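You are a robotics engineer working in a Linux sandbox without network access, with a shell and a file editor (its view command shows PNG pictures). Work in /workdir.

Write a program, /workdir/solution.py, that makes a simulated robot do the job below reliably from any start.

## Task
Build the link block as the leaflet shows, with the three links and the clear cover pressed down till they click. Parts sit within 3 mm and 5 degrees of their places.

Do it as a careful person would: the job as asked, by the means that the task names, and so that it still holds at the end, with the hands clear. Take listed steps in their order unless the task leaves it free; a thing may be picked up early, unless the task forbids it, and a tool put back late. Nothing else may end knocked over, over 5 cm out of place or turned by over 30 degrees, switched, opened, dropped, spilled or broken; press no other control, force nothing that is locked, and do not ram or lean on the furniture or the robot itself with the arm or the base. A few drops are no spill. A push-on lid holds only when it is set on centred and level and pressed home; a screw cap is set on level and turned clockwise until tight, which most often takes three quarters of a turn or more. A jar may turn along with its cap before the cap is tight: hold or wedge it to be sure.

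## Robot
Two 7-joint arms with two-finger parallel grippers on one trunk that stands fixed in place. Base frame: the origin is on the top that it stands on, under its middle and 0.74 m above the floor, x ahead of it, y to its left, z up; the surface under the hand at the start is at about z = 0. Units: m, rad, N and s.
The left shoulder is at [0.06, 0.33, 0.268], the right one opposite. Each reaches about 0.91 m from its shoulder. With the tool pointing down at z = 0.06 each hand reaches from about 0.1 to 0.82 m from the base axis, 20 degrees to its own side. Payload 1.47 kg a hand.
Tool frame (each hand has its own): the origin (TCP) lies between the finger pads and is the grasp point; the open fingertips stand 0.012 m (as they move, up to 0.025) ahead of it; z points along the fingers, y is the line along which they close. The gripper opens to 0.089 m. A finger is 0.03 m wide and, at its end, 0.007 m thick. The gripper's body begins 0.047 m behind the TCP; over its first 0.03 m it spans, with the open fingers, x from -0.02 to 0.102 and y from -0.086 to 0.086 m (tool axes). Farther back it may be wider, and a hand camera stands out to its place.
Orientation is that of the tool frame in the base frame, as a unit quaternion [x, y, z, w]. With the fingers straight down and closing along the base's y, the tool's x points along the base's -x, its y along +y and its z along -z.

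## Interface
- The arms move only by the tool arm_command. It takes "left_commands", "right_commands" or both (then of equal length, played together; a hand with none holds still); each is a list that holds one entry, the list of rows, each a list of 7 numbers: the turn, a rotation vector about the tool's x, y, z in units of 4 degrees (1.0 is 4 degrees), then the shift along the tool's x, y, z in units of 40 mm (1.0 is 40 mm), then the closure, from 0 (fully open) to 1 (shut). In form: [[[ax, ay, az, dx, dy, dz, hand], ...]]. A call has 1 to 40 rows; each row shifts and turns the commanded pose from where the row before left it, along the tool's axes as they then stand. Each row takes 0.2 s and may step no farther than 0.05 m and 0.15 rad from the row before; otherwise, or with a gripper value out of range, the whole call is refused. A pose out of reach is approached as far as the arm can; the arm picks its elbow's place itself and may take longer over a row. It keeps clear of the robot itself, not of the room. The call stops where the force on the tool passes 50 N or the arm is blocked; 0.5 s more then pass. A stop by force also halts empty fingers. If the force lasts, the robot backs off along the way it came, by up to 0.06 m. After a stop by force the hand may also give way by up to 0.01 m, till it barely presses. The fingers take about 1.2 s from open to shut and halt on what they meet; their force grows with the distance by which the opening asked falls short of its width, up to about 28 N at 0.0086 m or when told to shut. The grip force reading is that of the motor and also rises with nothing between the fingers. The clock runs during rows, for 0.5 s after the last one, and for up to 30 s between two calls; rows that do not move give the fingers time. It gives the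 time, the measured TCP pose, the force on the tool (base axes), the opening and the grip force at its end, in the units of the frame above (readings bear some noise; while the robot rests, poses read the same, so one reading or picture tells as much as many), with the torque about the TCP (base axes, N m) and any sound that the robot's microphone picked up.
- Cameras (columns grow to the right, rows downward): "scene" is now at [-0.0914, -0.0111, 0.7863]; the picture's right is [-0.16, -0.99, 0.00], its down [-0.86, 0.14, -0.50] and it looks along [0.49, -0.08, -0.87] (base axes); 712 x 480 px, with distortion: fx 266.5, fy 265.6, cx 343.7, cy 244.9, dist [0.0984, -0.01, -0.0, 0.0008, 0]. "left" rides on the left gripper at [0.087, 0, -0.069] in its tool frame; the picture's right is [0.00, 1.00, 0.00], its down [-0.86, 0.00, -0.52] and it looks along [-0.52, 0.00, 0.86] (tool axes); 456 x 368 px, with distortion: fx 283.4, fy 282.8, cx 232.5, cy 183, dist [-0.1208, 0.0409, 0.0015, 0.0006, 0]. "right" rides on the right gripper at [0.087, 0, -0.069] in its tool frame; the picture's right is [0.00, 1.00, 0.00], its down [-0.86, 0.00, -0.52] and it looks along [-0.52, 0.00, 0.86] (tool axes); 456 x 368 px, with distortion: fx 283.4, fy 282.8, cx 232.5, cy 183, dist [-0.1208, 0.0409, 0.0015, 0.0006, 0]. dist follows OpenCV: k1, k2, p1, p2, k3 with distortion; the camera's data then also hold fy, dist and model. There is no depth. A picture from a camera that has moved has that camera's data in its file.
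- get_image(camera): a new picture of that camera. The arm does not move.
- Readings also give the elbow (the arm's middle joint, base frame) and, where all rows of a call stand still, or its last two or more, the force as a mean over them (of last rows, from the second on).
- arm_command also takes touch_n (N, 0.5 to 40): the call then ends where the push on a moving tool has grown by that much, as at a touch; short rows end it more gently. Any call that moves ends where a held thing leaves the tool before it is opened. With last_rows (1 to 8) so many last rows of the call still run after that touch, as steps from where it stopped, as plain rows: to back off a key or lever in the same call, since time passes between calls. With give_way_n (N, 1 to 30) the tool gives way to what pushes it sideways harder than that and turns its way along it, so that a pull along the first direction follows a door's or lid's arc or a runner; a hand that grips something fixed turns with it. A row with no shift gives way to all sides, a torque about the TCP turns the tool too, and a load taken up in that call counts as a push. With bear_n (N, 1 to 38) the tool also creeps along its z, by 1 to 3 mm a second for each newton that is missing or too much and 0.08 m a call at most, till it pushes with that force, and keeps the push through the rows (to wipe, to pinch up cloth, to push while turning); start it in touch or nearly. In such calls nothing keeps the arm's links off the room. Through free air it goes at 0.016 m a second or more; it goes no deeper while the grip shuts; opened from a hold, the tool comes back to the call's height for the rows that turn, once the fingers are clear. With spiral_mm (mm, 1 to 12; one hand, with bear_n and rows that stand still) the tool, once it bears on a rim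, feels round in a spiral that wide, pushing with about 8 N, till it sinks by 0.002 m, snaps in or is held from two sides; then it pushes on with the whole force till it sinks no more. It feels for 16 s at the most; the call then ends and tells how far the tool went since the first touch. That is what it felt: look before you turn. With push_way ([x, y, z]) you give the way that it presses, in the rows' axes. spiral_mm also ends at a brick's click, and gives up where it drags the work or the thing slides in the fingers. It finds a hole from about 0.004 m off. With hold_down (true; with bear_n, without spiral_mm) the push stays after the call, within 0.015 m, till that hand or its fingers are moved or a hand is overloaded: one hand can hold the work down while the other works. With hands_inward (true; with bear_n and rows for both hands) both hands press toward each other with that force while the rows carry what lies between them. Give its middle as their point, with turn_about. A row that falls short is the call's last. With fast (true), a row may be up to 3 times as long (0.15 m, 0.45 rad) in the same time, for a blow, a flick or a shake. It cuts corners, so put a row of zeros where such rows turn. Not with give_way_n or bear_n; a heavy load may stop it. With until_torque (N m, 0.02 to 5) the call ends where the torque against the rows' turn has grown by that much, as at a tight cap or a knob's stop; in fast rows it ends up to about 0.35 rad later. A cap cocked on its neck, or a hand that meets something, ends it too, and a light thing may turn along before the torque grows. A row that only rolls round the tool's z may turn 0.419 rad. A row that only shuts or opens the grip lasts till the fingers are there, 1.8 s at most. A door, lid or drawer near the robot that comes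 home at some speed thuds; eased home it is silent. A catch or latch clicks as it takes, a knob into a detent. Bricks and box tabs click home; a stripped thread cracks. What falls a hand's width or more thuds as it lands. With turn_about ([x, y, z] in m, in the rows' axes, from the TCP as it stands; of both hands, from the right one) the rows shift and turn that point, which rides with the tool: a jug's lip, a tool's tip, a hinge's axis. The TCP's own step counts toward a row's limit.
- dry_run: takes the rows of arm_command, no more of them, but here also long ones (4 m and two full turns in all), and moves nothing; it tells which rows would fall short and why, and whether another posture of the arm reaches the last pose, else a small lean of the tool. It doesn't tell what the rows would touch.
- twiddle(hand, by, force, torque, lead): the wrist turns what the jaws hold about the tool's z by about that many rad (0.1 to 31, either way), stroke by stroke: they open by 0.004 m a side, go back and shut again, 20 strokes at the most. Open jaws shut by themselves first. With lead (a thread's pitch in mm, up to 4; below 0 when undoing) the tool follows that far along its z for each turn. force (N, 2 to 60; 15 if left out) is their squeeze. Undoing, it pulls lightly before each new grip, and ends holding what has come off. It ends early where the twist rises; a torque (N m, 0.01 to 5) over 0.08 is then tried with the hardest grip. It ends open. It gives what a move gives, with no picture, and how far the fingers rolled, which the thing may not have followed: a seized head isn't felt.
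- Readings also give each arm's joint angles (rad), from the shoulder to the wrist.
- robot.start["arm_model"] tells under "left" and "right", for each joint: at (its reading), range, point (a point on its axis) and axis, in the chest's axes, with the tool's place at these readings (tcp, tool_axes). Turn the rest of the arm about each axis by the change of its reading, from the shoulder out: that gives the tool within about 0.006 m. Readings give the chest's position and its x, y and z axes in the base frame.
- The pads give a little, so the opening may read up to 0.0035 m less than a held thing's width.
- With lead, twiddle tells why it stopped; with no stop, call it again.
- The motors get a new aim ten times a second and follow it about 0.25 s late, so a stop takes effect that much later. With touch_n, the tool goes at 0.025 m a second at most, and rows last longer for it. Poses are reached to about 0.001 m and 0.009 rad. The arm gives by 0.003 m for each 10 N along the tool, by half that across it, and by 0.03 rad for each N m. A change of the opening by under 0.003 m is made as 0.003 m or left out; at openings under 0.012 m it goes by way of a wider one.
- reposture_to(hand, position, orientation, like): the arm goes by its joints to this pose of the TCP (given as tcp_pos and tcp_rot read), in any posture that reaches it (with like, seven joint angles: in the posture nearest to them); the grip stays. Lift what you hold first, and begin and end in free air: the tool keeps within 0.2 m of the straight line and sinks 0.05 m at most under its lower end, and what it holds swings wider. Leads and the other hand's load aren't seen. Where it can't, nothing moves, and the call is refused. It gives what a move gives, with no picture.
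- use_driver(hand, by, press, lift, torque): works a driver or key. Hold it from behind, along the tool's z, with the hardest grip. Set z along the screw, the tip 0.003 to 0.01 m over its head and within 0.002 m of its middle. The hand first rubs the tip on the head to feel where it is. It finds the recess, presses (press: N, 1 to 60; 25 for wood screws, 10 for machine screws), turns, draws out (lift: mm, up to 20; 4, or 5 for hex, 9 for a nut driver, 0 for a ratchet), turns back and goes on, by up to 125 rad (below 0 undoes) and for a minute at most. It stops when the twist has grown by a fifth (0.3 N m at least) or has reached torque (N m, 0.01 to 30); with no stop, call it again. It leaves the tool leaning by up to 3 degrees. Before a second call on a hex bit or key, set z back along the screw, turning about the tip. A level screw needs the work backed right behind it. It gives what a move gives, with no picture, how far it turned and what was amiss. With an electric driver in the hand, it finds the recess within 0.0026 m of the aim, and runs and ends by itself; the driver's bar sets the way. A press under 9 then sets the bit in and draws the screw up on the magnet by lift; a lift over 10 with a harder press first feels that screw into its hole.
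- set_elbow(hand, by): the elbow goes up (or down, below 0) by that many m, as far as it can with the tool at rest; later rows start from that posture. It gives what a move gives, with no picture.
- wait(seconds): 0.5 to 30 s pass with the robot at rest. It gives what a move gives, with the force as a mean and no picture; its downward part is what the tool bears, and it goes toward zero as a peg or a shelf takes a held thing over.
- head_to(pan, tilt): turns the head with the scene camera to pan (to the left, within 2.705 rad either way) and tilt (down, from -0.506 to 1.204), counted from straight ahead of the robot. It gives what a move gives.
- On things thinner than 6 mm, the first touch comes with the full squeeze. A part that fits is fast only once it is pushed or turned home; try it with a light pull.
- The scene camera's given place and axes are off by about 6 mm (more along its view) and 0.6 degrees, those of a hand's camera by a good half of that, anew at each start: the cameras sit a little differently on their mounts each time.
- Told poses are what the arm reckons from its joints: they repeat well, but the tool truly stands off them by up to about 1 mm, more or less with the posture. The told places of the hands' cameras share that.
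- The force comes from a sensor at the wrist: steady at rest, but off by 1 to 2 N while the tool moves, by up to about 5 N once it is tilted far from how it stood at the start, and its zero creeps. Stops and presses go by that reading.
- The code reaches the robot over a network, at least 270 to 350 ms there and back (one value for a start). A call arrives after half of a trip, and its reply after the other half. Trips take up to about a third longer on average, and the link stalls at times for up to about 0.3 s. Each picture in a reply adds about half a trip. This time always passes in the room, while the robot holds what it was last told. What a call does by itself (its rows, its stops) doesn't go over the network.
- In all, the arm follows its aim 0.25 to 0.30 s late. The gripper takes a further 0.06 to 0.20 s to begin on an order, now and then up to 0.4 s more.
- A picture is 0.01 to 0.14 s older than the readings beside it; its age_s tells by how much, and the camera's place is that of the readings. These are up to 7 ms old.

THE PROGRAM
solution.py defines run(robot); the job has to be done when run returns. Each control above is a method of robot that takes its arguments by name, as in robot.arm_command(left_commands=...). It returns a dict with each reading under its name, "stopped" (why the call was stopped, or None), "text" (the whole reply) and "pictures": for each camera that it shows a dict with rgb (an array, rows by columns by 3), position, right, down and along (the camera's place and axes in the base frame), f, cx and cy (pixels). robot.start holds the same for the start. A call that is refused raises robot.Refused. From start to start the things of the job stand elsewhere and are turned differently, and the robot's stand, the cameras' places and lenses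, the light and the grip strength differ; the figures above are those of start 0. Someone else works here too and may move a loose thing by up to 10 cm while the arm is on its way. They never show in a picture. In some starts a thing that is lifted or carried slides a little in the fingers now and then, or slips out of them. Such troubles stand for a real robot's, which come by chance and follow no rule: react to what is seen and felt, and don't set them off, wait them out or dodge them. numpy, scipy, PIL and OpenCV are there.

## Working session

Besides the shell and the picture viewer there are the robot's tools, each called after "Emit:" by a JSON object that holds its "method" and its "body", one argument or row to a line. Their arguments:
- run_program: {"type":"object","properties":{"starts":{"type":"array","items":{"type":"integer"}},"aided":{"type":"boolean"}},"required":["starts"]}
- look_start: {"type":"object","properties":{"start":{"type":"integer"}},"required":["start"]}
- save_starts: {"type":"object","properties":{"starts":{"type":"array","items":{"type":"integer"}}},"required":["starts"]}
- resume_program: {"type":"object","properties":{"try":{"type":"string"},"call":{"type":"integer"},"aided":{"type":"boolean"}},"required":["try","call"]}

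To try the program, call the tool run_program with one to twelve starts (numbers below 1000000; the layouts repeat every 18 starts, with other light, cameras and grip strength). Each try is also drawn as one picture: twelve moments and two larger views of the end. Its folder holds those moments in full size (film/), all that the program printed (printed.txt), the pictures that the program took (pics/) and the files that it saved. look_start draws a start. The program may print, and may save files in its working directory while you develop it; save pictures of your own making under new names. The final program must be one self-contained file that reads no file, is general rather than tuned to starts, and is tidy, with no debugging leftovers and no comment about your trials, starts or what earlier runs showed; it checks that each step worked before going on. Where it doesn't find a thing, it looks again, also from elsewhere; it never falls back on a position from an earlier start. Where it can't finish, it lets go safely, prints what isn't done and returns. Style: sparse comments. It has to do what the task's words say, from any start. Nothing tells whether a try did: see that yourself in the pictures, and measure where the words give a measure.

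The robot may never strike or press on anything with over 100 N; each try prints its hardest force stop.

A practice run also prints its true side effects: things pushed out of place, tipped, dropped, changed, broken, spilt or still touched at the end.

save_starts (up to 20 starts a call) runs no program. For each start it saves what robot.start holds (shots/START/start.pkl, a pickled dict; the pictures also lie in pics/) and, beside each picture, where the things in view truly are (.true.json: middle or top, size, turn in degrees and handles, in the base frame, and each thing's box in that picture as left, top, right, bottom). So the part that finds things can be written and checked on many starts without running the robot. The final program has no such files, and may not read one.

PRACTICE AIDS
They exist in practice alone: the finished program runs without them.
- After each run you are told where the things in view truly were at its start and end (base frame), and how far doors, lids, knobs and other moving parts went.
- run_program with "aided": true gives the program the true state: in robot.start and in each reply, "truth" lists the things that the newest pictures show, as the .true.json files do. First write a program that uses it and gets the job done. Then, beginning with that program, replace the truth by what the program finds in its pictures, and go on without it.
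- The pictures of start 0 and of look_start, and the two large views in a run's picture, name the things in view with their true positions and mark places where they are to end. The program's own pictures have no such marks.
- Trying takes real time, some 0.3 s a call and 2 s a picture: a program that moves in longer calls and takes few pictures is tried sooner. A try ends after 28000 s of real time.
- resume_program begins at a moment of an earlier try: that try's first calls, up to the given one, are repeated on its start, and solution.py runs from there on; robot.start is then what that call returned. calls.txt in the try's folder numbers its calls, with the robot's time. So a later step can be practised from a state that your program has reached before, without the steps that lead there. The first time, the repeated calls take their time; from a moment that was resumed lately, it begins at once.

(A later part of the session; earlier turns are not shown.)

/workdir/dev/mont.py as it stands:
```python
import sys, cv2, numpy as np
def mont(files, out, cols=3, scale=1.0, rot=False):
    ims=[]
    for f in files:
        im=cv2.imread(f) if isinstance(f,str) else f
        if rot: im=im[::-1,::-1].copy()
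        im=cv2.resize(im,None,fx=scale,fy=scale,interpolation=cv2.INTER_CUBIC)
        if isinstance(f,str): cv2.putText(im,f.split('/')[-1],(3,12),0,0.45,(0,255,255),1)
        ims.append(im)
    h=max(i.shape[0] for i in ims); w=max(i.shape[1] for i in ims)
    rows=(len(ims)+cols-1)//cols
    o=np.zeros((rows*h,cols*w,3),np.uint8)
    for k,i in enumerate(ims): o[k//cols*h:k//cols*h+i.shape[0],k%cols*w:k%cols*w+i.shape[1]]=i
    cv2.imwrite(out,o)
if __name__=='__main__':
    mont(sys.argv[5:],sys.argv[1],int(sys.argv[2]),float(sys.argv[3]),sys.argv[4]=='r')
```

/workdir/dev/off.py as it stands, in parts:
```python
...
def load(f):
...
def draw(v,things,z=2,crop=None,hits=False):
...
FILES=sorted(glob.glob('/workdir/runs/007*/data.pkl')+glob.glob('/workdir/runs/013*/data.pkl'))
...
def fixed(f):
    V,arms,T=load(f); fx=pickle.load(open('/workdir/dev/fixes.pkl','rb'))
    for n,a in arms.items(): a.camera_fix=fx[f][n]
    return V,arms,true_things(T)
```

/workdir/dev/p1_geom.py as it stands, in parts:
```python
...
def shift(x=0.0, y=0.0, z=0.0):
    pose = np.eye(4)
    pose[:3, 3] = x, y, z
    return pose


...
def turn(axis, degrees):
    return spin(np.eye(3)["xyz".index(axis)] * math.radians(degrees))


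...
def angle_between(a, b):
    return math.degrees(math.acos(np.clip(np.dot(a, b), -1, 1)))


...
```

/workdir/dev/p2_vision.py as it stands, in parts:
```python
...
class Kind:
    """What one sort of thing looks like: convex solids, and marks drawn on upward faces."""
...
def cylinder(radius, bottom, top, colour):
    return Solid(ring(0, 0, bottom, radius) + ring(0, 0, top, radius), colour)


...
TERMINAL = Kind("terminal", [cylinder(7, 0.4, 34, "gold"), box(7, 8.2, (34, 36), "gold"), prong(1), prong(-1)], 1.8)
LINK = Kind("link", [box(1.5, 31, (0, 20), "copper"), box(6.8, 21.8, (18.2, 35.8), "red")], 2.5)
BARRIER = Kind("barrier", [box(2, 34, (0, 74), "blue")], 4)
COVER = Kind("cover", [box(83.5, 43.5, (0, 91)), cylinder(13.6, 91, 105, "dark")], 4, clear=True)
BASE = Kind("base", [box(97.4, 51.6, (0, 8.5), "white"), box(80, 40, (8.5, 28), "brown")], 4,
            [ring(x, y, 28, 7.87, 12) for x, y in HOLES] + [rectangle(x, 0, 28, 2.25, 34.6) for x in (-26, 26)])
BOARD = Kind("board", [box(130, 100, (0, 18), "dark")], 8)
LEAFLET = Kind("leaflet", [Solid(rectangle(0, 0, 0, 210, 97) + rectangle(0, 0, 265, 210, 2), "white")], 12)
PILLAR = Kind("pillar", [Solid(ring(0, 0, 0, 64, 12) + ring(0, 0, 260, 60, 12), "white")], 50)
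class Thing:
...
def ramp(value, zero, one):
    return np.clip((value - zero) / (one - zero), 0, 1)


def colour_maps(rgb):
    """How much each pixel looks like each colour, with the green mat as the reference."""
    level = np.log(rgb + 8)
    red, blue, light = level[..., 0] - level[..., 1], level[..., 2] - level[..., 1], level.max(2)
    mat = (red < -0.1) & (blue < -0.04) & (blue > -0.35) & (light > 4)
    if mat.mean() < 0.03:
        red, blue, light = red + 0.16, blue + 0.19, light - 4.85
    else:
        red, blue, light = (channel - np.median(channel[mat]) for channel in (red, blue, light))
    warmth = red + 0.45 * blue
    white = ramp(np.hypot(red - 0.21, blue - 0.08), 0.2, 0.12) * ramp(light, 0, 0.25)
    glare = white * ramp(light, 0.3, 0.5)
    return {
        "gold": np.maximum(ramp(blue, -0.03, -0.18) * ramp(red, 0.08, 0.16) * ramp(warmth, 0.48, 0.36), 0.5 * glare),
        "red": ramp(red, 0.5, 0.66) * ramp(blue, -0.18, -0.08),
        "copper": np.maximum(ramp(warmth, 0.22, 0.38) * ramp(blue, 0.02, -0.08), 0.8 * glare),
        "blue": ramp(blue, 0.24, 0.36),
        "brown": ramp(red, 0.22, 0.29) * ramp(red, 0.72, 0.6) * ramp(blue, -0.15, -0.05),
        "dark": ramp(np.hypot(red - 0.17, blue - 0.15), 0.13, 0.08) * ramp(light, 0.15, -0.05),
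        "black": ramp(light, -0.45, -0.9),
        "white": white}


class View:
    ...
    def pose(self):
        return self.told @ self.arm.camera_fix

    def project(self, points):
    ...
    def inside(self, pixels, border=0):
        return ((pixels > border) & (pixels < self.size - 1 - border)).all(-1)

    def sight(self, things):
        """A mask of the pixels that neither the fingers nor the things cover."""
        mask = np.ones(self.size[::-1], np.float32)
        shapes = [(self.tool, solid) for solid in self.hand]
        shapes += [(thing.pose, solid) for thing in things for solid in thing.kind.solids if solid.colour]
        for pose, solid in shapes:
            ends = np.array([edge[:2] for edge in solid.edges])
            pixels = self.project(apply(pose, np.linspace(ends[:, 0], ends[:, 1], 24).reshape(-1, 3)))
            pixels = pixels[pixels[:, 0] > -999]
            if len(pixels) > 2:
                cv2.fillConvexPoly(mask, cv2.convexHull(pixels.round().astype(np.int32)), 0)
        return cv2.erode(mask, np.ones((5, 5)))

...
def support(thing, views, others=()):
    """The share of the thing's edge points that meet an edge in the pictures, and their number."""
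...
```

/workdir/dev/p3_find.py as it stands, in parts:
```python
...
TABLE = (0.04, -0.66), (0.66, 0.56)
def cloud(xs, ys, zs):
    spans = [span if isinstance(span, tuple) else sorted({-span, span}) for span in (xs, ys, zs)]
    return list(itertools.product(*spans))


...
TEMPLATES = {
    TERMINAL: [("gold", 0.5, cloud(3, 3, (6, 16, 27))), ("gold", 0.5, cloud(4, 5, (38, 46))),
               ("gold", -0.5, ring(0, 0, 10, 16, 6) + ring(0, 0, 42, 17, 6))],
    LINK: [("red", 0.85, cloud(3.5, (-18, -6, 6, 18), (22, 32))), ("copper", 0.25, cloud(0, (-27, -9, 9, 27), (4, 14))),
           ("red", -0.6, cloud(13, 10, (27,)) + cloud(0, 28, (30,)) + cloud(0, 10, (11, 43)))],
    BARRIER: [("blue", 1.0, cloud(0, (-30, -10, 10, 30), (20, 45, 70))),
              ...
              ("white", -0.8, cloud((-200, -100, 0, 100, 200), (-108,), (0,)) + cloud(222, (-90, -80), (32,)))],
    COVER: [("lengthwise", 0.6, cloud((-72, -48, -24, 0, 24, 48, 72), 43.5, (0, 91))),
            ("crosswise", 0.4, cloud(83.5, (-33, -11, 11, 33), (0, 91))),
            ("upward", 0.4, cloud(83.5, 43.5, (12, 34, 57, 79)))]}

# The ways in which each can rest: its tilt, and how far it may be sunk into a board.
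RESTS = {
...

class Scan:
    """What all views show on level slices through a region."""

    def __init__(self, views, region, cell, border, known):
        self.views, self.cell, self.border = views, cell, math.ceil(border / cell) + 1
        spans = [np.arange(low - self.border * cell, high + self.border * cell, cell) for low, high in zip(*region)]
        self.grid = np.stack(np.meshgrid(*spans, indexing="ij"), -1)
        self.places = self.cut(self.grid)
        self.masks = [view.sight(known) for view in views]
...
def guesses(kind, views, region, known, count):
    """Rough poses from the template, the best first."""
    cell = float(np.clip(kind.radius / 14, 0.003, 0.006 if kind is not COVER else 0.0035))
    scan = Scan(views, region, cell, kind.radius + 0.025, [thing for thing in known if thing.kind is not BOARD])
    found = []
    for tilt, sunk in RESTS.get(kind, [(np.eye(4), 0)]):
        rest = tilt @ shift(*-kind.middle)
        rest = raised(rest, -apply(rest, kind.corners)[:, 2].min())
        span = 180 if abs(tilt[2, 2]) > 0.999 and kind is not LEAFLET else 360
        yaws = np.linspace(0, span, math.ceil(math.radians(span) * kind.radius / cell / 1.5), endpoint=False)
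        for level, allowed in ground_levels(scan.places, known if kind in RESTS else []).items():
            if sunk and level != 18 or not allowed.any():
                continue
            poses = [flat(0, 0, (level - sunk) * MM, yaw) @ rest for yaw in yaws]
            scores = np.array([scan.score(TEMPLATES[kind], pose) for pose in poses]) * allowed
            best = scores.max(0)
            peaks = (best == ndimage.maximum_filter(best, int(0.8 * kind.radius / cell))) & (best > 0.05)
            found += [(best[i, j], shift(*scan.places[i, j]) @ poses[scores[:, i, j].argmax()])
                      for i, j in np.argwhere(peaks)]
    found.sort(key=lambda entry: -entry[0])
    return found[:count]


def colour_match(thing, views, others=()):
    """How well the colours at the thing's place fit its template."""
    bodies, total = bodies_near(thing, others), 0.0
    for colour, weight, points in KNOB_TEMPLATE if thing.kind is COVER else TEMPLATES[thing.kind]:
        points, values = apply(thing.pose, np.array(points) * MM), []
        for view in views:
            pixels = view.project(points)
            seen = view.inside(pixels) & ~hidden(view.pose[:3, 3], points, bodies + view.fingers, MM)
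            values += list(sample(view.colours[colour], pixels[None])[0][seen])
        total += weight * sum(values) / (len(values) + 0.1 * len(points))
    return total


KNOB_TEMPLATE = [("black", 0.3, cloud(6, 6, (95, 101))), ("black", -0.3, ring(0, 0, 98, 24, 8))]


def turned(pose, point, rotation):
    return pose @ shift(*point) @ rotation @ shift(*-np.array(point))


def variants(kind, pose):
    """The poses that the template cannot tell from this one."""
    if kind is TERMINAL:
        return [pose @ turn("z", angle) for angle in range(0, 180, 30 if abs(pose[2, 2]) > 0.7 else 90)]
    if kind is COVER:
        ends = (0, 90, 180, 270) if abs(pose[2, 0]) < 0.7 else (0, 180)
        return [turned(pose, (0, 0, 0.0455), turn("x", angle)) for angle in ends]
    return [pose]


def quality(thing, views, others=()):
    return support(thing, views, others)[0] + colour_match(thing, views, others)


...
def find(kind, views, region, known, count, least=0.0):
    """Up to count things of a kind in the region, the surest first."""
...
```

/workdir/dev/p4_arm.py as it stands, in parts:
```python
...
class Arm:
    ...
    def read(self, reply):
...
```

View /workdir/tmp/v.png

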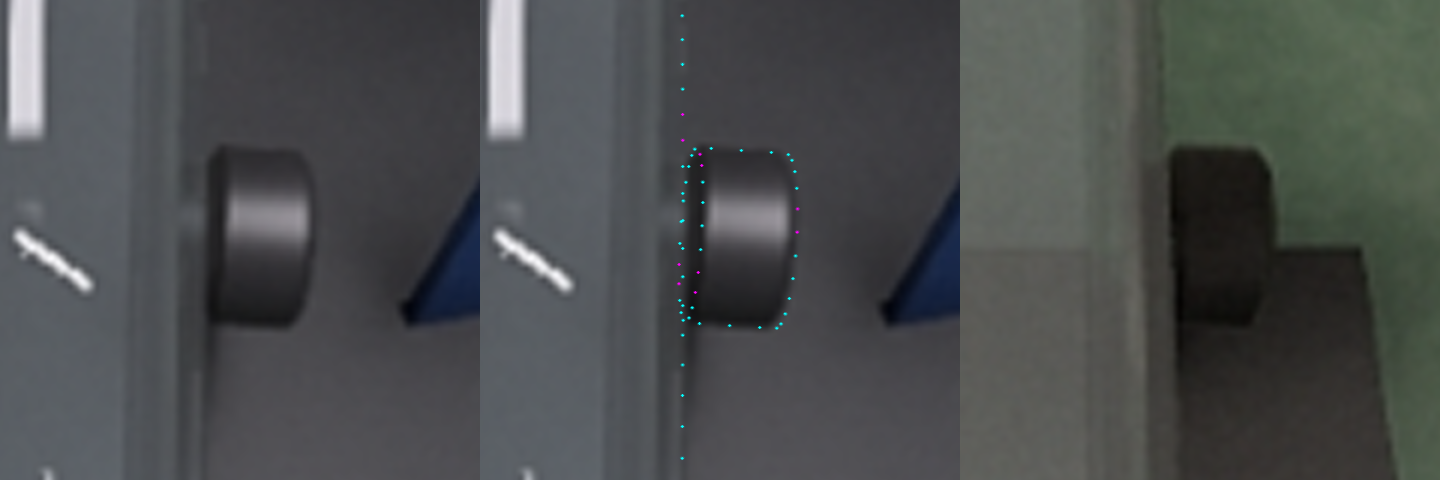

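```bash
cd /workdir; python - <<'E'
s=open('dev/p2_vision.py').read()
s=s.replace('''COVER = Kind("cover", [box(83.5, 43.5, (0, 91)), cylinder(13.6, 91, 105, "dark")], 4, clear=True)''','''KNOB = Kind("knob", [cylinder(13.3, 91.5, 104.3, "dark")], 4, clear=True)
COVER = Kind("cover", [box(83.1, 43.1, (0, 84)), *KNOB.solids], 4, clear=True)''')
s=s.replace('''        mask = np.ones(self.size[::-1], np.float32)
''','''        yellow = (self.colours["gold"] > 0.6).astype(np.uint8)
        blobs = ndimage.label(yellow)[0]
        wide = cv2.distanceTransform(yellow, cv2.DIST_L2, 3) > 0.017 * self.focal[0] / self.told[2, 3]
        mask = (~np.isin(blobs, blobs[wide])).astype(np.float32)
''').replace("that neither the fingers nor the things cover","that neither the fingers, nor a yellow cloth, nor the things cover")
s=s.replace('''        "black": ramp(light, -0.45, -0.9),
''','')
open('dev/p2_vision.py','w').write(s)
s=open('dev/p3_find.py').read()
s=s.replace('''43.5, (0, 91))),''','''43, (0, 84))),''').replace("cloud(83.5, (-33, -11, 11, 33), (0, 91))","cloud(83, (-33, -11, 11, 33), (0, 84))").replace("cloud(83.5, 43.5, (12, 34, 57, 79))","cloud(83, 43, (10, 31, 53, 74))")
a=s.index("# The ways in which"); b=s.index("class Scan")
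s=s[:a]+'''# The ways in which each can rest: its tilt, how far it is sunk into a board, and the turn after which it looks alike.
RESTS = {
    TERMINAL: [(turn("x", 0), 0, 15), (turn("x", 0), 14, 15), (turn("y", 90), 0, 360), (turn("x", 180), 0, 15)],
    LINK: [(turn("y", 0), 0, 180), (turn("y", 0), 14, 180), (turn("y", 90), 0, 360), (turn("y", 180), 0, 180)],
    BARRIER: [(turn("y", 0), 14, 180), (turn("y", 0), 0, 180), (turn("y", 90), 0, 180)],
    COVER: [(turn("x", 90), 0, 180), (turn("x", 0), 0, 180), (turn("y", 90), 0, 180), (turn("x", 169), 0, 360),
            (turn("x", 79), 0, 360), (turn("y", 10) @ turn("x", 90), 0, 360)]}


'''+s[b:]
s=s.replace("for tilt, sunk in RESTS.get(kind, [(np.eye(4), 0)]):","for tilt, sunk, span in RESTS.get(kind, [(np.eye(4), 0, 360 if kind is LEAFLET else 180)]):")
s=s.replace("        span = 180 if abs(tilt[2, 2]) > 0.999 and kind is not LEAFLET else 360\n","")
s=s.replace("if sunk and level != 18 or not allowed.any():","if sunk and level != 18 or level and kind is COVER and span > 180 or not allowed.any():")
s=s.replace("KNOB_TEMPLATE if thing.kind is COVER else TEMPLATES[thing.kind]","TEMPLATES[thing.kind]")
a=s.index("KNOB_TEMPLATE ="); b=s.index("def turned")
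s=s[:a]+s[b:]
s=s.replace("(0, 0, 0.0455)","(0, 0, 0.0425)")
s=s.replace('''    return support(thing, views, others)[0] + colour''','''    if thing.kind is COVER:
        return 1.6 * support(thing, views, others)[0] + 0.8 * support(Thing(KNOB, thing.pose), views, others)[0]
    return support(thing, views, others)[0] + colour''')
open('dev/p3_find.py','w').write(s)
E
cat > dev/t_find.py <<'E'
exec(open('/workdir/dev/off.py').read())
part=int(sys.argv[1]); res={}
for f in FILES[part::2]:
    V,arms,th=fixed(f)
    vs=[v for v in V if v.tag=='survey']
    pil=[Thing(PILLAR,shift(*a.foot)) for a in arms.values()]
    known=pil+[t for t in th if t.kind in (BASE,BOARD,LEAFLET)]
    print(f[-16:-9],end=' '); res[f]=[]
    for kind,n in ((TERMINAL,6),(LINK,3),(BARRIER,2),(COVER,1)):
        if kind.name[0] not in sys.argv[2]: continue
        t0=time.time(); g=find(kind,vs,TABLE,known,n+1); o=[]
        for t in g:
            tt=min((u for u in th if u.kind is kind),key=lambda u:np.linalg.norm(t.middle-u.middle))
            dt=angle_between(t.pose[:3,2],UP)-tt.tilt
            o.append('%.2f:%.0f'%(t.score,1000*np.linalg.norm(tt.middle-t.middle))+('' if abs(dt)<3 else '*%.0f'%dt))
        print('  ',kind.name[0],'%.0fs'%(time.time()-t0),' '.join(o),end='')
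        res[f]+=[(t.kind.name,t.pose) for t in g[:n]]
    print()
pickle.dump(res,open(f'/workdir/tmp/found{part}.pkl','wb'))
E
cat > dev/t2.sh <<'E'
export OMP_NUM_THREADS=1; f=$1; shift; python $f 0 "$@" > /tmp/o0 2>&1 & python $f 1 "$@" > /tmp/o1 2>&1; wait; cat /tmp/o0 /tmp/o1
E
sh dev/t2.sh dev/t_find.py tc
cat > /tmp/a.py <<'E'
exec(open('/workdir/dev/off.py').read())
res=pickle.load(open('/workdir/tmp/found0.pkl','rb')); f=FILES[0]
V,arms,th=fixed(f)
t=Thing(TERMINAL,[p for n,p in res[f] if n=='terminal'][5]); print(t.pose)
vs=[v for v in V if v.inside(v.project(t.middle),10) and v.arm.name=='left']
mont([draw(v,[t],5,(t.middle,36)) for v in vs],'/workdir/tmp/v.png',4)
E
python /tmp/a.py
```

```text
start18    t 11s 1.54:2 1.52:2 1.51:1 1.51:2 1.46:2 1.05:4   c 6s 1.51:1 0.94:94*-88
start19    t 11s 1.54:2 1.54:1 1.50:1 1.50:1 1.50:1 1.49:1   c 6s 1.42:2 0.96:139
start22    t 10s 1.55:2 1.52:2 1.51:2 1.46:1 1.44:2 1.41:2   c 6s 1.59:1 0.69:882*78
start25    t 11s 1.52:1 1.50:1 1.47:0 1.43:1 1.43:1 1.38:1   c 6s 1.46:1 0.67:208*-85
start28    t 10s 1.52:1 1.51:1 1.50:1 1.47:1 1.47:1 1.45:1   c 6s 1.46:1 0.62:634
start33    t 12s 1.60:1 1.56:1 1.55:1 1.54:1 1.50:1 1.45:1   c 6s 1.65:0 0.82:193*-3
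start21    t 10s 1.51:2 1.50:1 1.49:2 1.45:1 1.44:1 1.43:1 0.68:72*90   c 6s 1.53:1 0.77:461*-82
start20    t 10s 1.49:1 1.49:1 1.44:1 1.42:1 1.41:1 1.38:1   c 6s 1.58:1 0.70:150*-5
start24    t 10s 1.51:1 1.50:2 1.48:1 1.44:1 1.39:1 1.39:1   c 6s 1.52:1 0.67:144*-83
start27    t 9s 1.58:3 1.58:2 1.54:3 1.52:2 1.51:2 1.50:2 0.51:102*180   c 6s 1.60:1 0.84:581
start29    t 10s 1.58:0 1.56:1 1.53:0 1.51:1 1.49:1 1.48:1   c 6s 1.65:2 0.78:508
start34    t 12s 1.54:1 1.50:1 1.50:1 1.48:1 1.48:0 1.47:1   c 6s 1.63:1 0.98:814
[[ 0.9  0.  -0.4  0.5]
 [-0.4  0.  -0.9  0.3]
 [-0.   1.   0.   0. ]
 [ 0.   0.   0.   1. ]]
```

View /workdir/tmp/v.png

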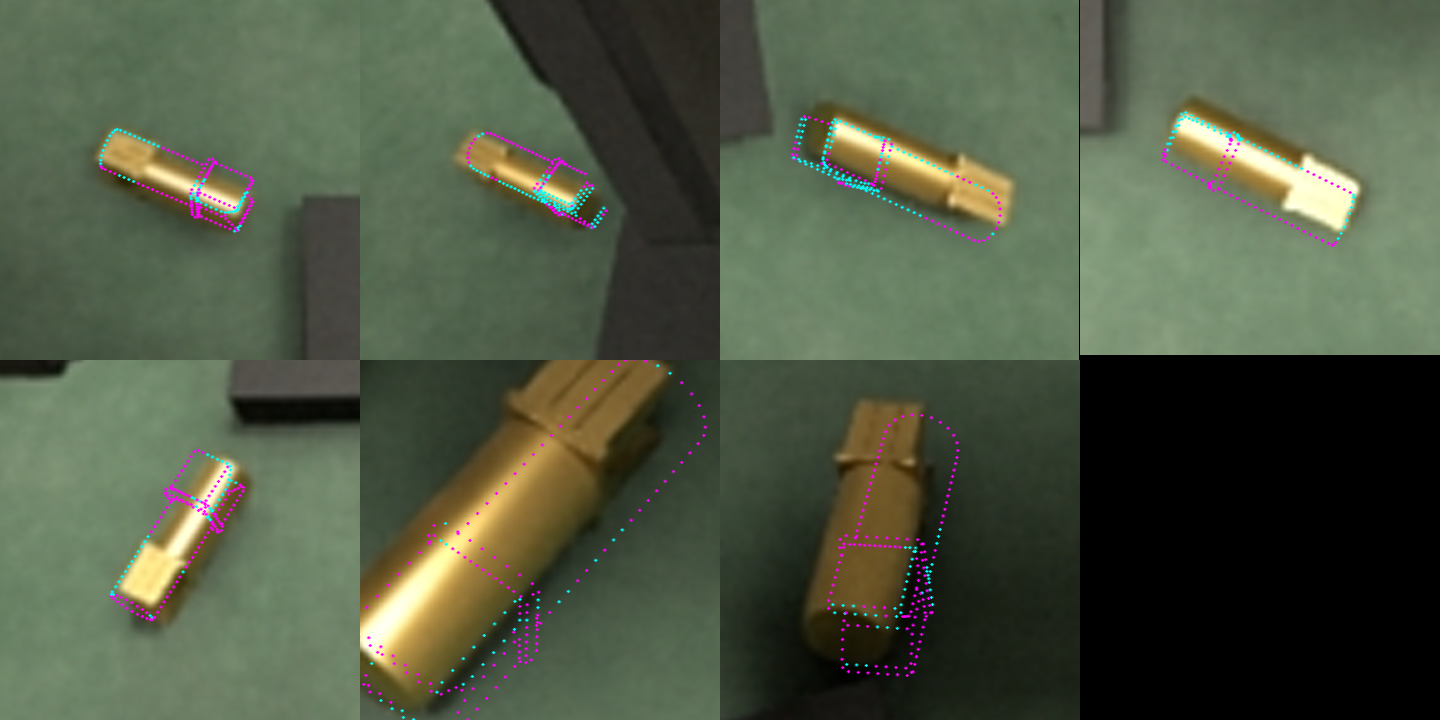

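```bash
cd /workdir; ls; ls dev; wc -l dev/p*.py
```

```text
dev
pics
runs
shots
solution.py
start0
tmp
__pycache__
collect.py
exp2.py
fixL0.npy
fixR0.npy
fixes.pkl
kin0.py
lay.py
lib0.py
m1.py
m2.py
meas.py
mont.py
off.py
p1_geom.py
p2_vision.py
p3_find.py
p4_arm.py
t2.sh
t_find.py
vw.py
x.py
  120 dev/p1_geom.py
  255 dev/p2_vision.py
  190 dev/p3_find.py
  349 dev/p4_arm.py
  914 total
```

```bash
cd /workdir; cat dev/p1_geom.py dev/p2_vision.py
```

```text
"""Builds the link block: six fork terminals, three links, two barriers and the clear cover."""
import itertools
import math

import cv2
import numpy as np
from scipy import ndimage
from scipy.spatial import ConvexHull
from scipy.spatial.transform import Rotation

MM = 0.001
UP = np.array([0.0, 0.0, 1.0])


class Trouble(Exception):
    """A step did not work."""


# ---------------------------------------------------------------- poses

def shift(x=0.0, y=0.0, z=0.0):
    pose = np.eye(4)
    pose[:3, 3] = x, y, z
    return pose


def spin(vector):
    pose = np.eye(4)
    pose[:3, :3] = cv2.Rodrigues(np.asarray(vector, float))[0]
    return pose


def turn(axis, degrees):
    return spin(np.eye(3)["xyz".index(axis)] * math.radians(degrees))


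def flat(x, y, z, degrees):
    return shift(x, y, z) @ turn("z", degrees)


def pointing_down(position, yaw=0.0, lean=0.0):
    """Tool pose; the camera faces along yaw, and lean swings the fingers that way too."""
    return flat(*position, yaw) @ turn("y", 180 - lean)


def raised(pose, height):
    return shift(z=height) @ pose


def inverse(pose):
    out = np.eye(4)
    out[:3, :3] = pose[:3, :3].T
    out[:3, 3] = -pose[:3, :3].T @ pose[:3, 3]
    return out


def apply(pose, points):
    return np.asarray(points) @ pose[:3, :3].T + pose[:3, 3]


def rotvec(pose):
    return Rotation.from_matrix(pose[..., :3, :3]).as_rotvec()


def heading(vector):
    return math.degrees(math.atan2(vector[1], vector[0]))


def wrap(angle, period=360.0):
    return (angle + period / 2) % period - period / 2


def angle_between(a, b):
    return math.degrees(math.acos(np.clip(np.dot(a, b), -1, 1)))


def gap(a, b):
    """Distance (m) and angle (degrees) between two poses."""
    return np.linalg.norm(a[:3, 3] - b[:3, 3]), math.degrees(np.linalg.norm(rotvec(inverse(a) @ b)))


def unit(vectors):
    return vectors / np.maximum(np.linalg.norm(vectors, axis=-1, keepdims=True), 1e-12)


def moved_planes(pose, planes):
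    return planes @ inverse(pose)


# ---------------------------------------------------------------- shapes

class Solid:
    """A convex body, given by its corners in mm."""

    def __init__(self, corners, colour=None):
        self.corners = np.array(corners, float) * MM
        self.colour = colour
        hull = ConvexHull(self.corners)
        self.planes = hull.equations[np.unique(hull.equations.round(6) + 0.0, axis=0, return_index=True)[1]]
        self.edges = []
        for i, others in enumerate(hull.neighbors):
            for j in others[others > i]:
                normals = hull.equations[[i, j], :3]
                if normals[0] @ normals[1] < 0.9999:
                    ends = sorted(set(hull.simplices[i]) & set(hull.simplices[j]))
                    self.edges.append((*self.corners[ends], *normals))


def box(x, y, z, colour=None):
    spans = [span if isinstance(span, tuple) else (-span, span) for span in (x, y, z)]
    return Solid(list(itertools.product(*spans)), colour)


def ring(x, y, z, radius, count=24):
    angles = np.arange(count) * 2 * math.pi / count
    return [(x + radius * math.cos(a), y + radius * math.sin(a), z) for a in angles]


def rectangle(x, y, z, half_x, half_y):
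    return [(x + i * half_x, y + j * half_y, z) for i, j in ((-1, -1), (1, -1), (1, 1), (-1, 1))]


# ---------------------------------------------------------------- the things

class Kind:
    """What one sort of thing looks like: convex solids, and marks drawn on upward faces."""

    def __init__(self, name, solids, step, marks=(), clear=False):
        self.name, self.solids, self.clear = name, solids, clear
        self.corners = np.vstack([solid.corners for solid in solids])
        self.low, self.high = self.corners.min(0), self.corners.max(0)
        self.middle = (self.low + self.high) / 2
        self.radius = np.linalg.norm(self.high - self.middle)
        self.block = box(*zip(self.low / MM, self.high / MM)).planes
        edges = [edge for solid in solids for edge in solid.edges]
        for mark in marks:
            mark = np.array(mark) * MM
            edges += [(a, b, UP, -UP) for a, b in zip(mark, np.roll(mark, 1, 0))]
        samples = []
        for a, b, first, second in edges:
            count = max(1, round(np.linalg.norm(b - a) / MM / step))
            samples += [(a + (b - a) * (i + 0.5) / count, unit(b - a), first, second) for i in range(count)]
        self.points, self.tangents, self.first, self.second = np.array(samples).transpose(1, 0, 2)
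        self.sharp = (self.first * self.second).sum(1) < 0.85


def prong(side):
    outline = ((1.6, 36), (8.2, 36), (8.2, 50), (6.3, 50), (1.6, 45.3))
    return Solid([(x, side * y, z) for x in (-6, 6) for y, z in outline], "gold")


def cylinder(radius, bottom, top, colour):
    return Solid(ring(0, 0, bottom, radius) + ring(0, 0, top, radius), colour)


HOLES = [(x, y) for y in (22, -22) for x in (-52, 0, 52)]
TERMINAL = Kind("terminal", [cylinder(7, 0.4, 34, "gold"), box(7, 8.2, (34, 36), "gold"), prong(1), prong(-1)], 1.8)
LINK = Kind("link", [box(1.5, 31, (0, 20), "copper"), box(6.8, 21.8, (18.2, 35.8), "red")], 2.5)
BARRIER = Kind("barrier", [box(2, 34, (0, 74), "blue")], 4)
KNOB = Kind("knob", [cylinder(13.3, 91.5, 104.3, "dark")], 4, clear=True)
COVER = Kind("cover", [box(83.1, 43.1, (0, 84)), *KNOB.solids], 4, clear=True)
BASE = Kind("base", [box(97.4, 51.6, (0, 8.5), "white"), box(80, 40, (8.5, 28), "brown")], 4,
            [ring(x, y, 28, 7.87, 12) for x, y in HOLES] + [rectangle(x, 0, 28, 2.25, 34.6) for x in (-26, 26)])
BOARD = Kind("board", [box(130, 100, (0, 18), "dark")], 8)
LEAFLET = Kind("leaflet", [Solid(rectangle(0, 0, 0, 210, 97) + rectangle(0, 0, 265, 210, 2), "white")], 12)
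PILLAR = Kind("pillar", [Solid(ring(0, 0, 0, 64, 12) + ring(0, 0, 260, 60, 12), "white")], 50)


class Thing:
    def __init__(self, kind, pose):
        self.kind, self.pose = kind, pose

    @property
    def middle(self):
        return apply(self.pose, self.kind.middle)

    @property
    def block(self):
        return moved_planes(self.pose, self.kind.block)

    def bodies(self):
        """The planes of its opaque solids."""
        return [moved_planes(self.pose, solid.planes) for solid in self.kind.solids if solid.colour]


def hidden(eye, points, bodies, margin):
    """Which points lie behind or inside convex bodies that are grown by the margin."""
    out = np.zeros(len(points), bool)
    for planes in bodies:
        distance = planes[:, :3] @ eye + planes[:, 3] - margin
        rate = (points - eye) @ planes[:, :3].T
        at = -distance / np.where(abs(rate) < 1e-12, 1e-12, rate)
        out |= np.where(rate < 0, at, 0).max(1) < np.where(rate < 0, 1, at).min(1).clip(max=1)
    return out


# ---------------------------------------------------------------- pictures

def finger_solids(width):
    half, tip = width / 2 / MM, fingertip(width) / MM
    solids = []
    for side in (-1, 1):
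        pad = [(x, half + y, tip - z) for x in (-15, 15) for y in (0, 7) for z in (0, 42)]
        back = [(x, half + y, tip - z) for x in (-8, 8) for y in (7, 12.5) for z in (7, 42)]
        lever = [(x, y, z) for x in (-18, 18)
                 for y, z in ((half + 1, tip - 42), (half + 19, tip - 36), (46 + 0.9 * half, tip - 72), (62, -75),
                              (6, -50))]
        solids += [Solid(np.array(corners) * (1, side, 1)) for corners in (pad, back, lever)]
    return solids


def sample(image, pixels):
    pixels = pixels.astype(np.float32)
    return cv2.remap(image, pixels[..., 0], pixels[..., 1], cv2.INTER_LINEAR)


def ramp(value, zero, one):
    return np.clip((value - zero) / (one - zero), 0, 1)


def colour_maps(rgb):
    """How much each pixel looks like each colour, with the green mat as the reference."""
    level = np.log(rgb + 8)
    red, blue, light = level[..., 0] - level[..., 1], level[..., 2] - level[..., 1], level.max(2)
    mat = (red < -0.1) & (blue < -0.04) & (blue > -0.35) & (light > 4)
    if mat.mean() < 0.03:
        red, blue, light = red + 0.16, blue + 0.19, light - 4.85
    else:
        red, blue, light = (channel - np.median(channel[mat]) for channel in (red, blue, light))
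    warmth = red + 0.45 * blue
    white = ramp(np.hypot(red - 0.21, blue - 0.08), 0.2, 0.12) * ramp(light, 0, 0.25)
    glare = white * ramp(light, 0.3, 0.5)
    return {
        "gold": np.maximum(ramp(blue, -0.03, -0.18) * ramp(red, 0.08, 0.16) * ramp(warmth, 0.48, 0.36), 0.5 * glare),
        "red": ramp(red, 0.5, 0.66) * ramp(blue, -0.18, -0.08),
        "copper": np.maximum(ramp(warmth, 0.22, 0.38) * ramp(blue, 0.02, -0.08), 0.8 * glare),
        "blue": ramp(blue, 0.24, 0.36),
        "brown": ramp(red, 0.22, 0.29) * ramp(red, 0.72, 0.6) * ramp(blue, -0.15, -0.05),
        "dark": ramp(np.hypot(red - 0.17, blue - 0.15), 0.13, 0.08) * ramp(light, 0.15, -0.05),
        "white": white}


class View:
    """One picture of a hand's camera."""

    def __init__(self, picture, arm):
        self.arm, self.tool = arm, arm.pose
        self.told = shift(*picture["position"])
        self.told[:3, :3] = Rotation.from_matrix(
            np.array([picture[axis] for axis in ("right", "down", "along")]).T).as_matrix()
        self.focal = np.array([picture["f"], picture.get("fy", picture["f"])])
        self.centre = np.array([picture["cx"], picture["cy"]])
        self.distortion = [*picture.get("dist", ()), 0, 0, 0, 0, 0][:5]
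        self.rgb = cv2.GaussianBlur(np.asarray(picture["rgb"], np.float32), (0, 0), 0.6)
        self.colours = colour_maps(self.rgb)
        self.size = np.array(self.rgb.shape[1::-1])
        self.hand = finger_solids(arm.width)
        self.fingers = [moved_planes(arm.pose, solid.planes) for solid in self.hand]

    @property
    def pose(self):
        return self.told @ self.arm.camera_fix

    def project(self, points):
        local = apply(inverse(self.pose), points)
        depth = np.maximum(local[..., 2], 1e-6)
        x, y = local[..., 0] / depth, local[..., 1] / depth
        k1, k2, p1, p2, k3 = self.distortion
        r2 = np.minimum(x * x + y * y, 2.0)
        scale = 1 + r2 * (k1 + r2 * (k2 + r2 * k3))
        bent = np.stack([x * scale + 2 * p1 * x * y + p2 * (r2 + 2 * x * x),
                         y * scale + p1 * (r2 + 2 * y * y) + 2 * p2 * x * y], -1)
        return np.where(r2[..., None] < 2, bent * self.focal + self.centre, -999.0)

    def inside(self, pixels, border=0):
        return ((pixels > border) & (pixels < self.size - 1 - border)).all(-1)

    def sight(self, things):
        """A mask of the pixels that neither the fingers, nor a yellow cloth, nor the things cover."""
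        yellow = (self.colours["gold"] > 0.6).astype(np.uint8)
        blobs = ndimage.label(yellow)[0]
        wide = cv2.distanceTransform(yellow, cv2.DIST_L2, 3) > 0.017 * self.focal[0] / self.told[2, 3]
        mask = (~np.isin(blobs, blobs[wide])).astype(np.float32)
        shapes = [(self.tool, solid) for solid in self.hand]
        shapes += [(thing.pose, solid) for thing in things for solid in thing.kind.solids if solid.colour]
        for pose, solid in shapes:
            ends = np.array([edge[:2] for edge in solid.edges])
            pixels = self.project(apply(pose, np.linspace(ends[:, 0], ends[:, 1], 24).reshape(-1, 3)))
            pixels = pixels[pixels[:, 0] > -999]
            if len(pixels) > 2:
                cv2.fillConvexPoly(mask, cv2.convexHull(pixels.round().astype(np.int32)), 0)
        return cv2.erode(mask, np.ones((5, 5)))

    def edges(self, thing, bodies, reach):
        """Points on the thing's visible edges, their pixel rates, and the picture's edges across each."""
        kind, eye = thing.kind, self.pose[:3, 3]
        sight = unit(apply(inverse(thing.pose), eye) - kind.points)
        first, second = (kind.first * sight).sum(1), (kind.second * sight).sum(1)
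        facing = np.minimum(first, second) > 0.12
        if kind.clear:
            facing |= (np.maximum(first, second) < -0.12) & (kind.points[:, 2] < 0.09)
        use = np.flatnonzero((first * second < 0) | kind.sharp & facing)
        points = apply(thing.pose, kind.points[use])
        pixels = self.project(points)
        keep = self.inside(pixels, reach + 2)
        keep[keep] = ~(hidden(eye, points[keep], thing.bodies(), -0.2 * MM)
                       | hidden(eye, points[keep], bodies, MM) | hidden(eye, points[keep], self.fingers, 1.5 * MM))
        points, pixels, use = points[keep], pixels[keep], use[keep]
        steps = np.arange(-reach - 1, reach + 1.1, 0.5)
        if not len(points):
            return points, points, *np.zeros((2, 0, len(steps) - 4))
        rates = (self.project(points[:, None] + 1e-5 * np.eye(3)) - pixels[:, None]) / 1e-5
        along = unit(np.einsum("nij,ni->nj", rates, kind.tangents[use] @ thing.pose[:3, :3].T))
        across = along[:, ::-1] * (1, -1)
        rays = pixels[:, None] + steps[:, None] * across[:, None]
        profile = sum(sample(self.rgb, rays + side * along[:, None]) for side in (-1.2, 0, 1.2)) / 3
        slope = np.linalg.norm(profile[:, 2:] - profile[:, :-2], axis=2)
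        before, middle, after = slope[:, :-2], slope[:, 1:-1], slope[:, 2:]
        peak = (middle > before) & (middle >= after)
        offsets = steps[2:-2] + 0.25 * (before - after) / np.where(peak, before + after - 2 * middle, np.inf)
        faint = (1.5 + 0.012 * profile[:, 2:-2].mean(2)) * (1 if kind.clear else 2.5)
        strength = peak * middle ** 2 / (middle ** 2 + faint ** 2) * np.sqrt(middle / (middle.max(1, keepdims=True) + 1e-6))
        return points, np.einsum("nij,nj->ni", rates, across), offsets, strength


def bodies_near(thing, things):
    return [planes for other in things if other is not thing
            and np.linalg.norm(other.middle - thing.middle) < other.kind.radius + thing.kind.radius + 0.1
            for planes in other.bodies()]


def support(thing, views, others=()):
    """The share of the thing's edge points that meet an edge in the pictures, and their number."""
    bodies = bodies_near(thing, others)
    found = [view.edges(thing, bodies, 2) for view in views]
    hits = np.concatenate([(strength * np.exp(-0.5 * (offsets / 0.8) ** 2)).max(1, initial=0)
                           for *_, offsets, strength in found])
    return hits.sum() / (len(hits) + 1), len(hits)


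def refine(things, views, spread, reaches=(4, 2, 1.5), others=(), axes=np.eye(3), lens=None):
    """Fits things to the pictures' edges. Spread (mm, degrees) tells how far each may move along and about the axes;
    lens tells the same for the views' camera."""
    spreads = np.array([spread] * len(things) + [lens or [0] * 6], float) * np.repeat([MM, math.pi / 180], 3)
    free = np.flatnonzero(spreads)
    stiffness = np.diag(spreads.ravel()[free] ** -2.0)
    total = np.zeros(len(free))
    for reach in reaches:
        rows, offsets, strengths = [], [], []
        for index, thing in enumerate(things):
            bodies = bodies_near(thing, [*things, *others])
            for view in views:
                points, rates, offset, strength = view.edges(thing, bodies, math.ceil(reach + 1))
                row = np.zeros((len(points), *spreads.shape))
                row[:, index] = np.hstack([rates @ axes, np.cross(points - thing.middle, rates) @ axes])
                camera = view.pose
                row[:, -1] = -np.hstack([rates @ camera[:3, :3], np.cross(points - camera[:3, 3], rates) @ camera[:3, :3]])
                rows.append(row.reshape(len(points), spreads.size)[:, free])
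                offsets.append(offset)
                strengths.append(strength)
        rows, offsets, strengths = np.vstack(rows), np.vstack(offsets), np.vstack(strengths)
        step = np.zeros(len(free))
        for width in np.geomspace(0.7, 0.35, 10) * reach:
            weights = strengths * np.exp(-0.5 * ((offsets - (rows @ step)[:, None]) / width) ** 2)
            weights /= weights.sum(1, keepdims=True) + 0.15
            normal = rows.T @ (rows * weights.sum(1)[:, None]) / 4 + stiffness
            step = np.linalg.solve(normal, rows.T @ (weights * offsets).sum(1) / 4 - stiffness @ total)
        total += step
        steps = np.zeros(spreads.shape)
        steps.flat[free] = step
        for thing, move in zip(things, steps):
            middle = thing.middle
            thing.pose = shift(*middle + axes @ move[:3]) @ spin(axes @ move[3:]) @ shift(*-middle) @ thing.pose
        if lens:
            views[0].arm.camera_fix = views[0].arm.camera_fix @ shift(*steps[-1, :3]) @ spin(steps[-1, 3:])
```

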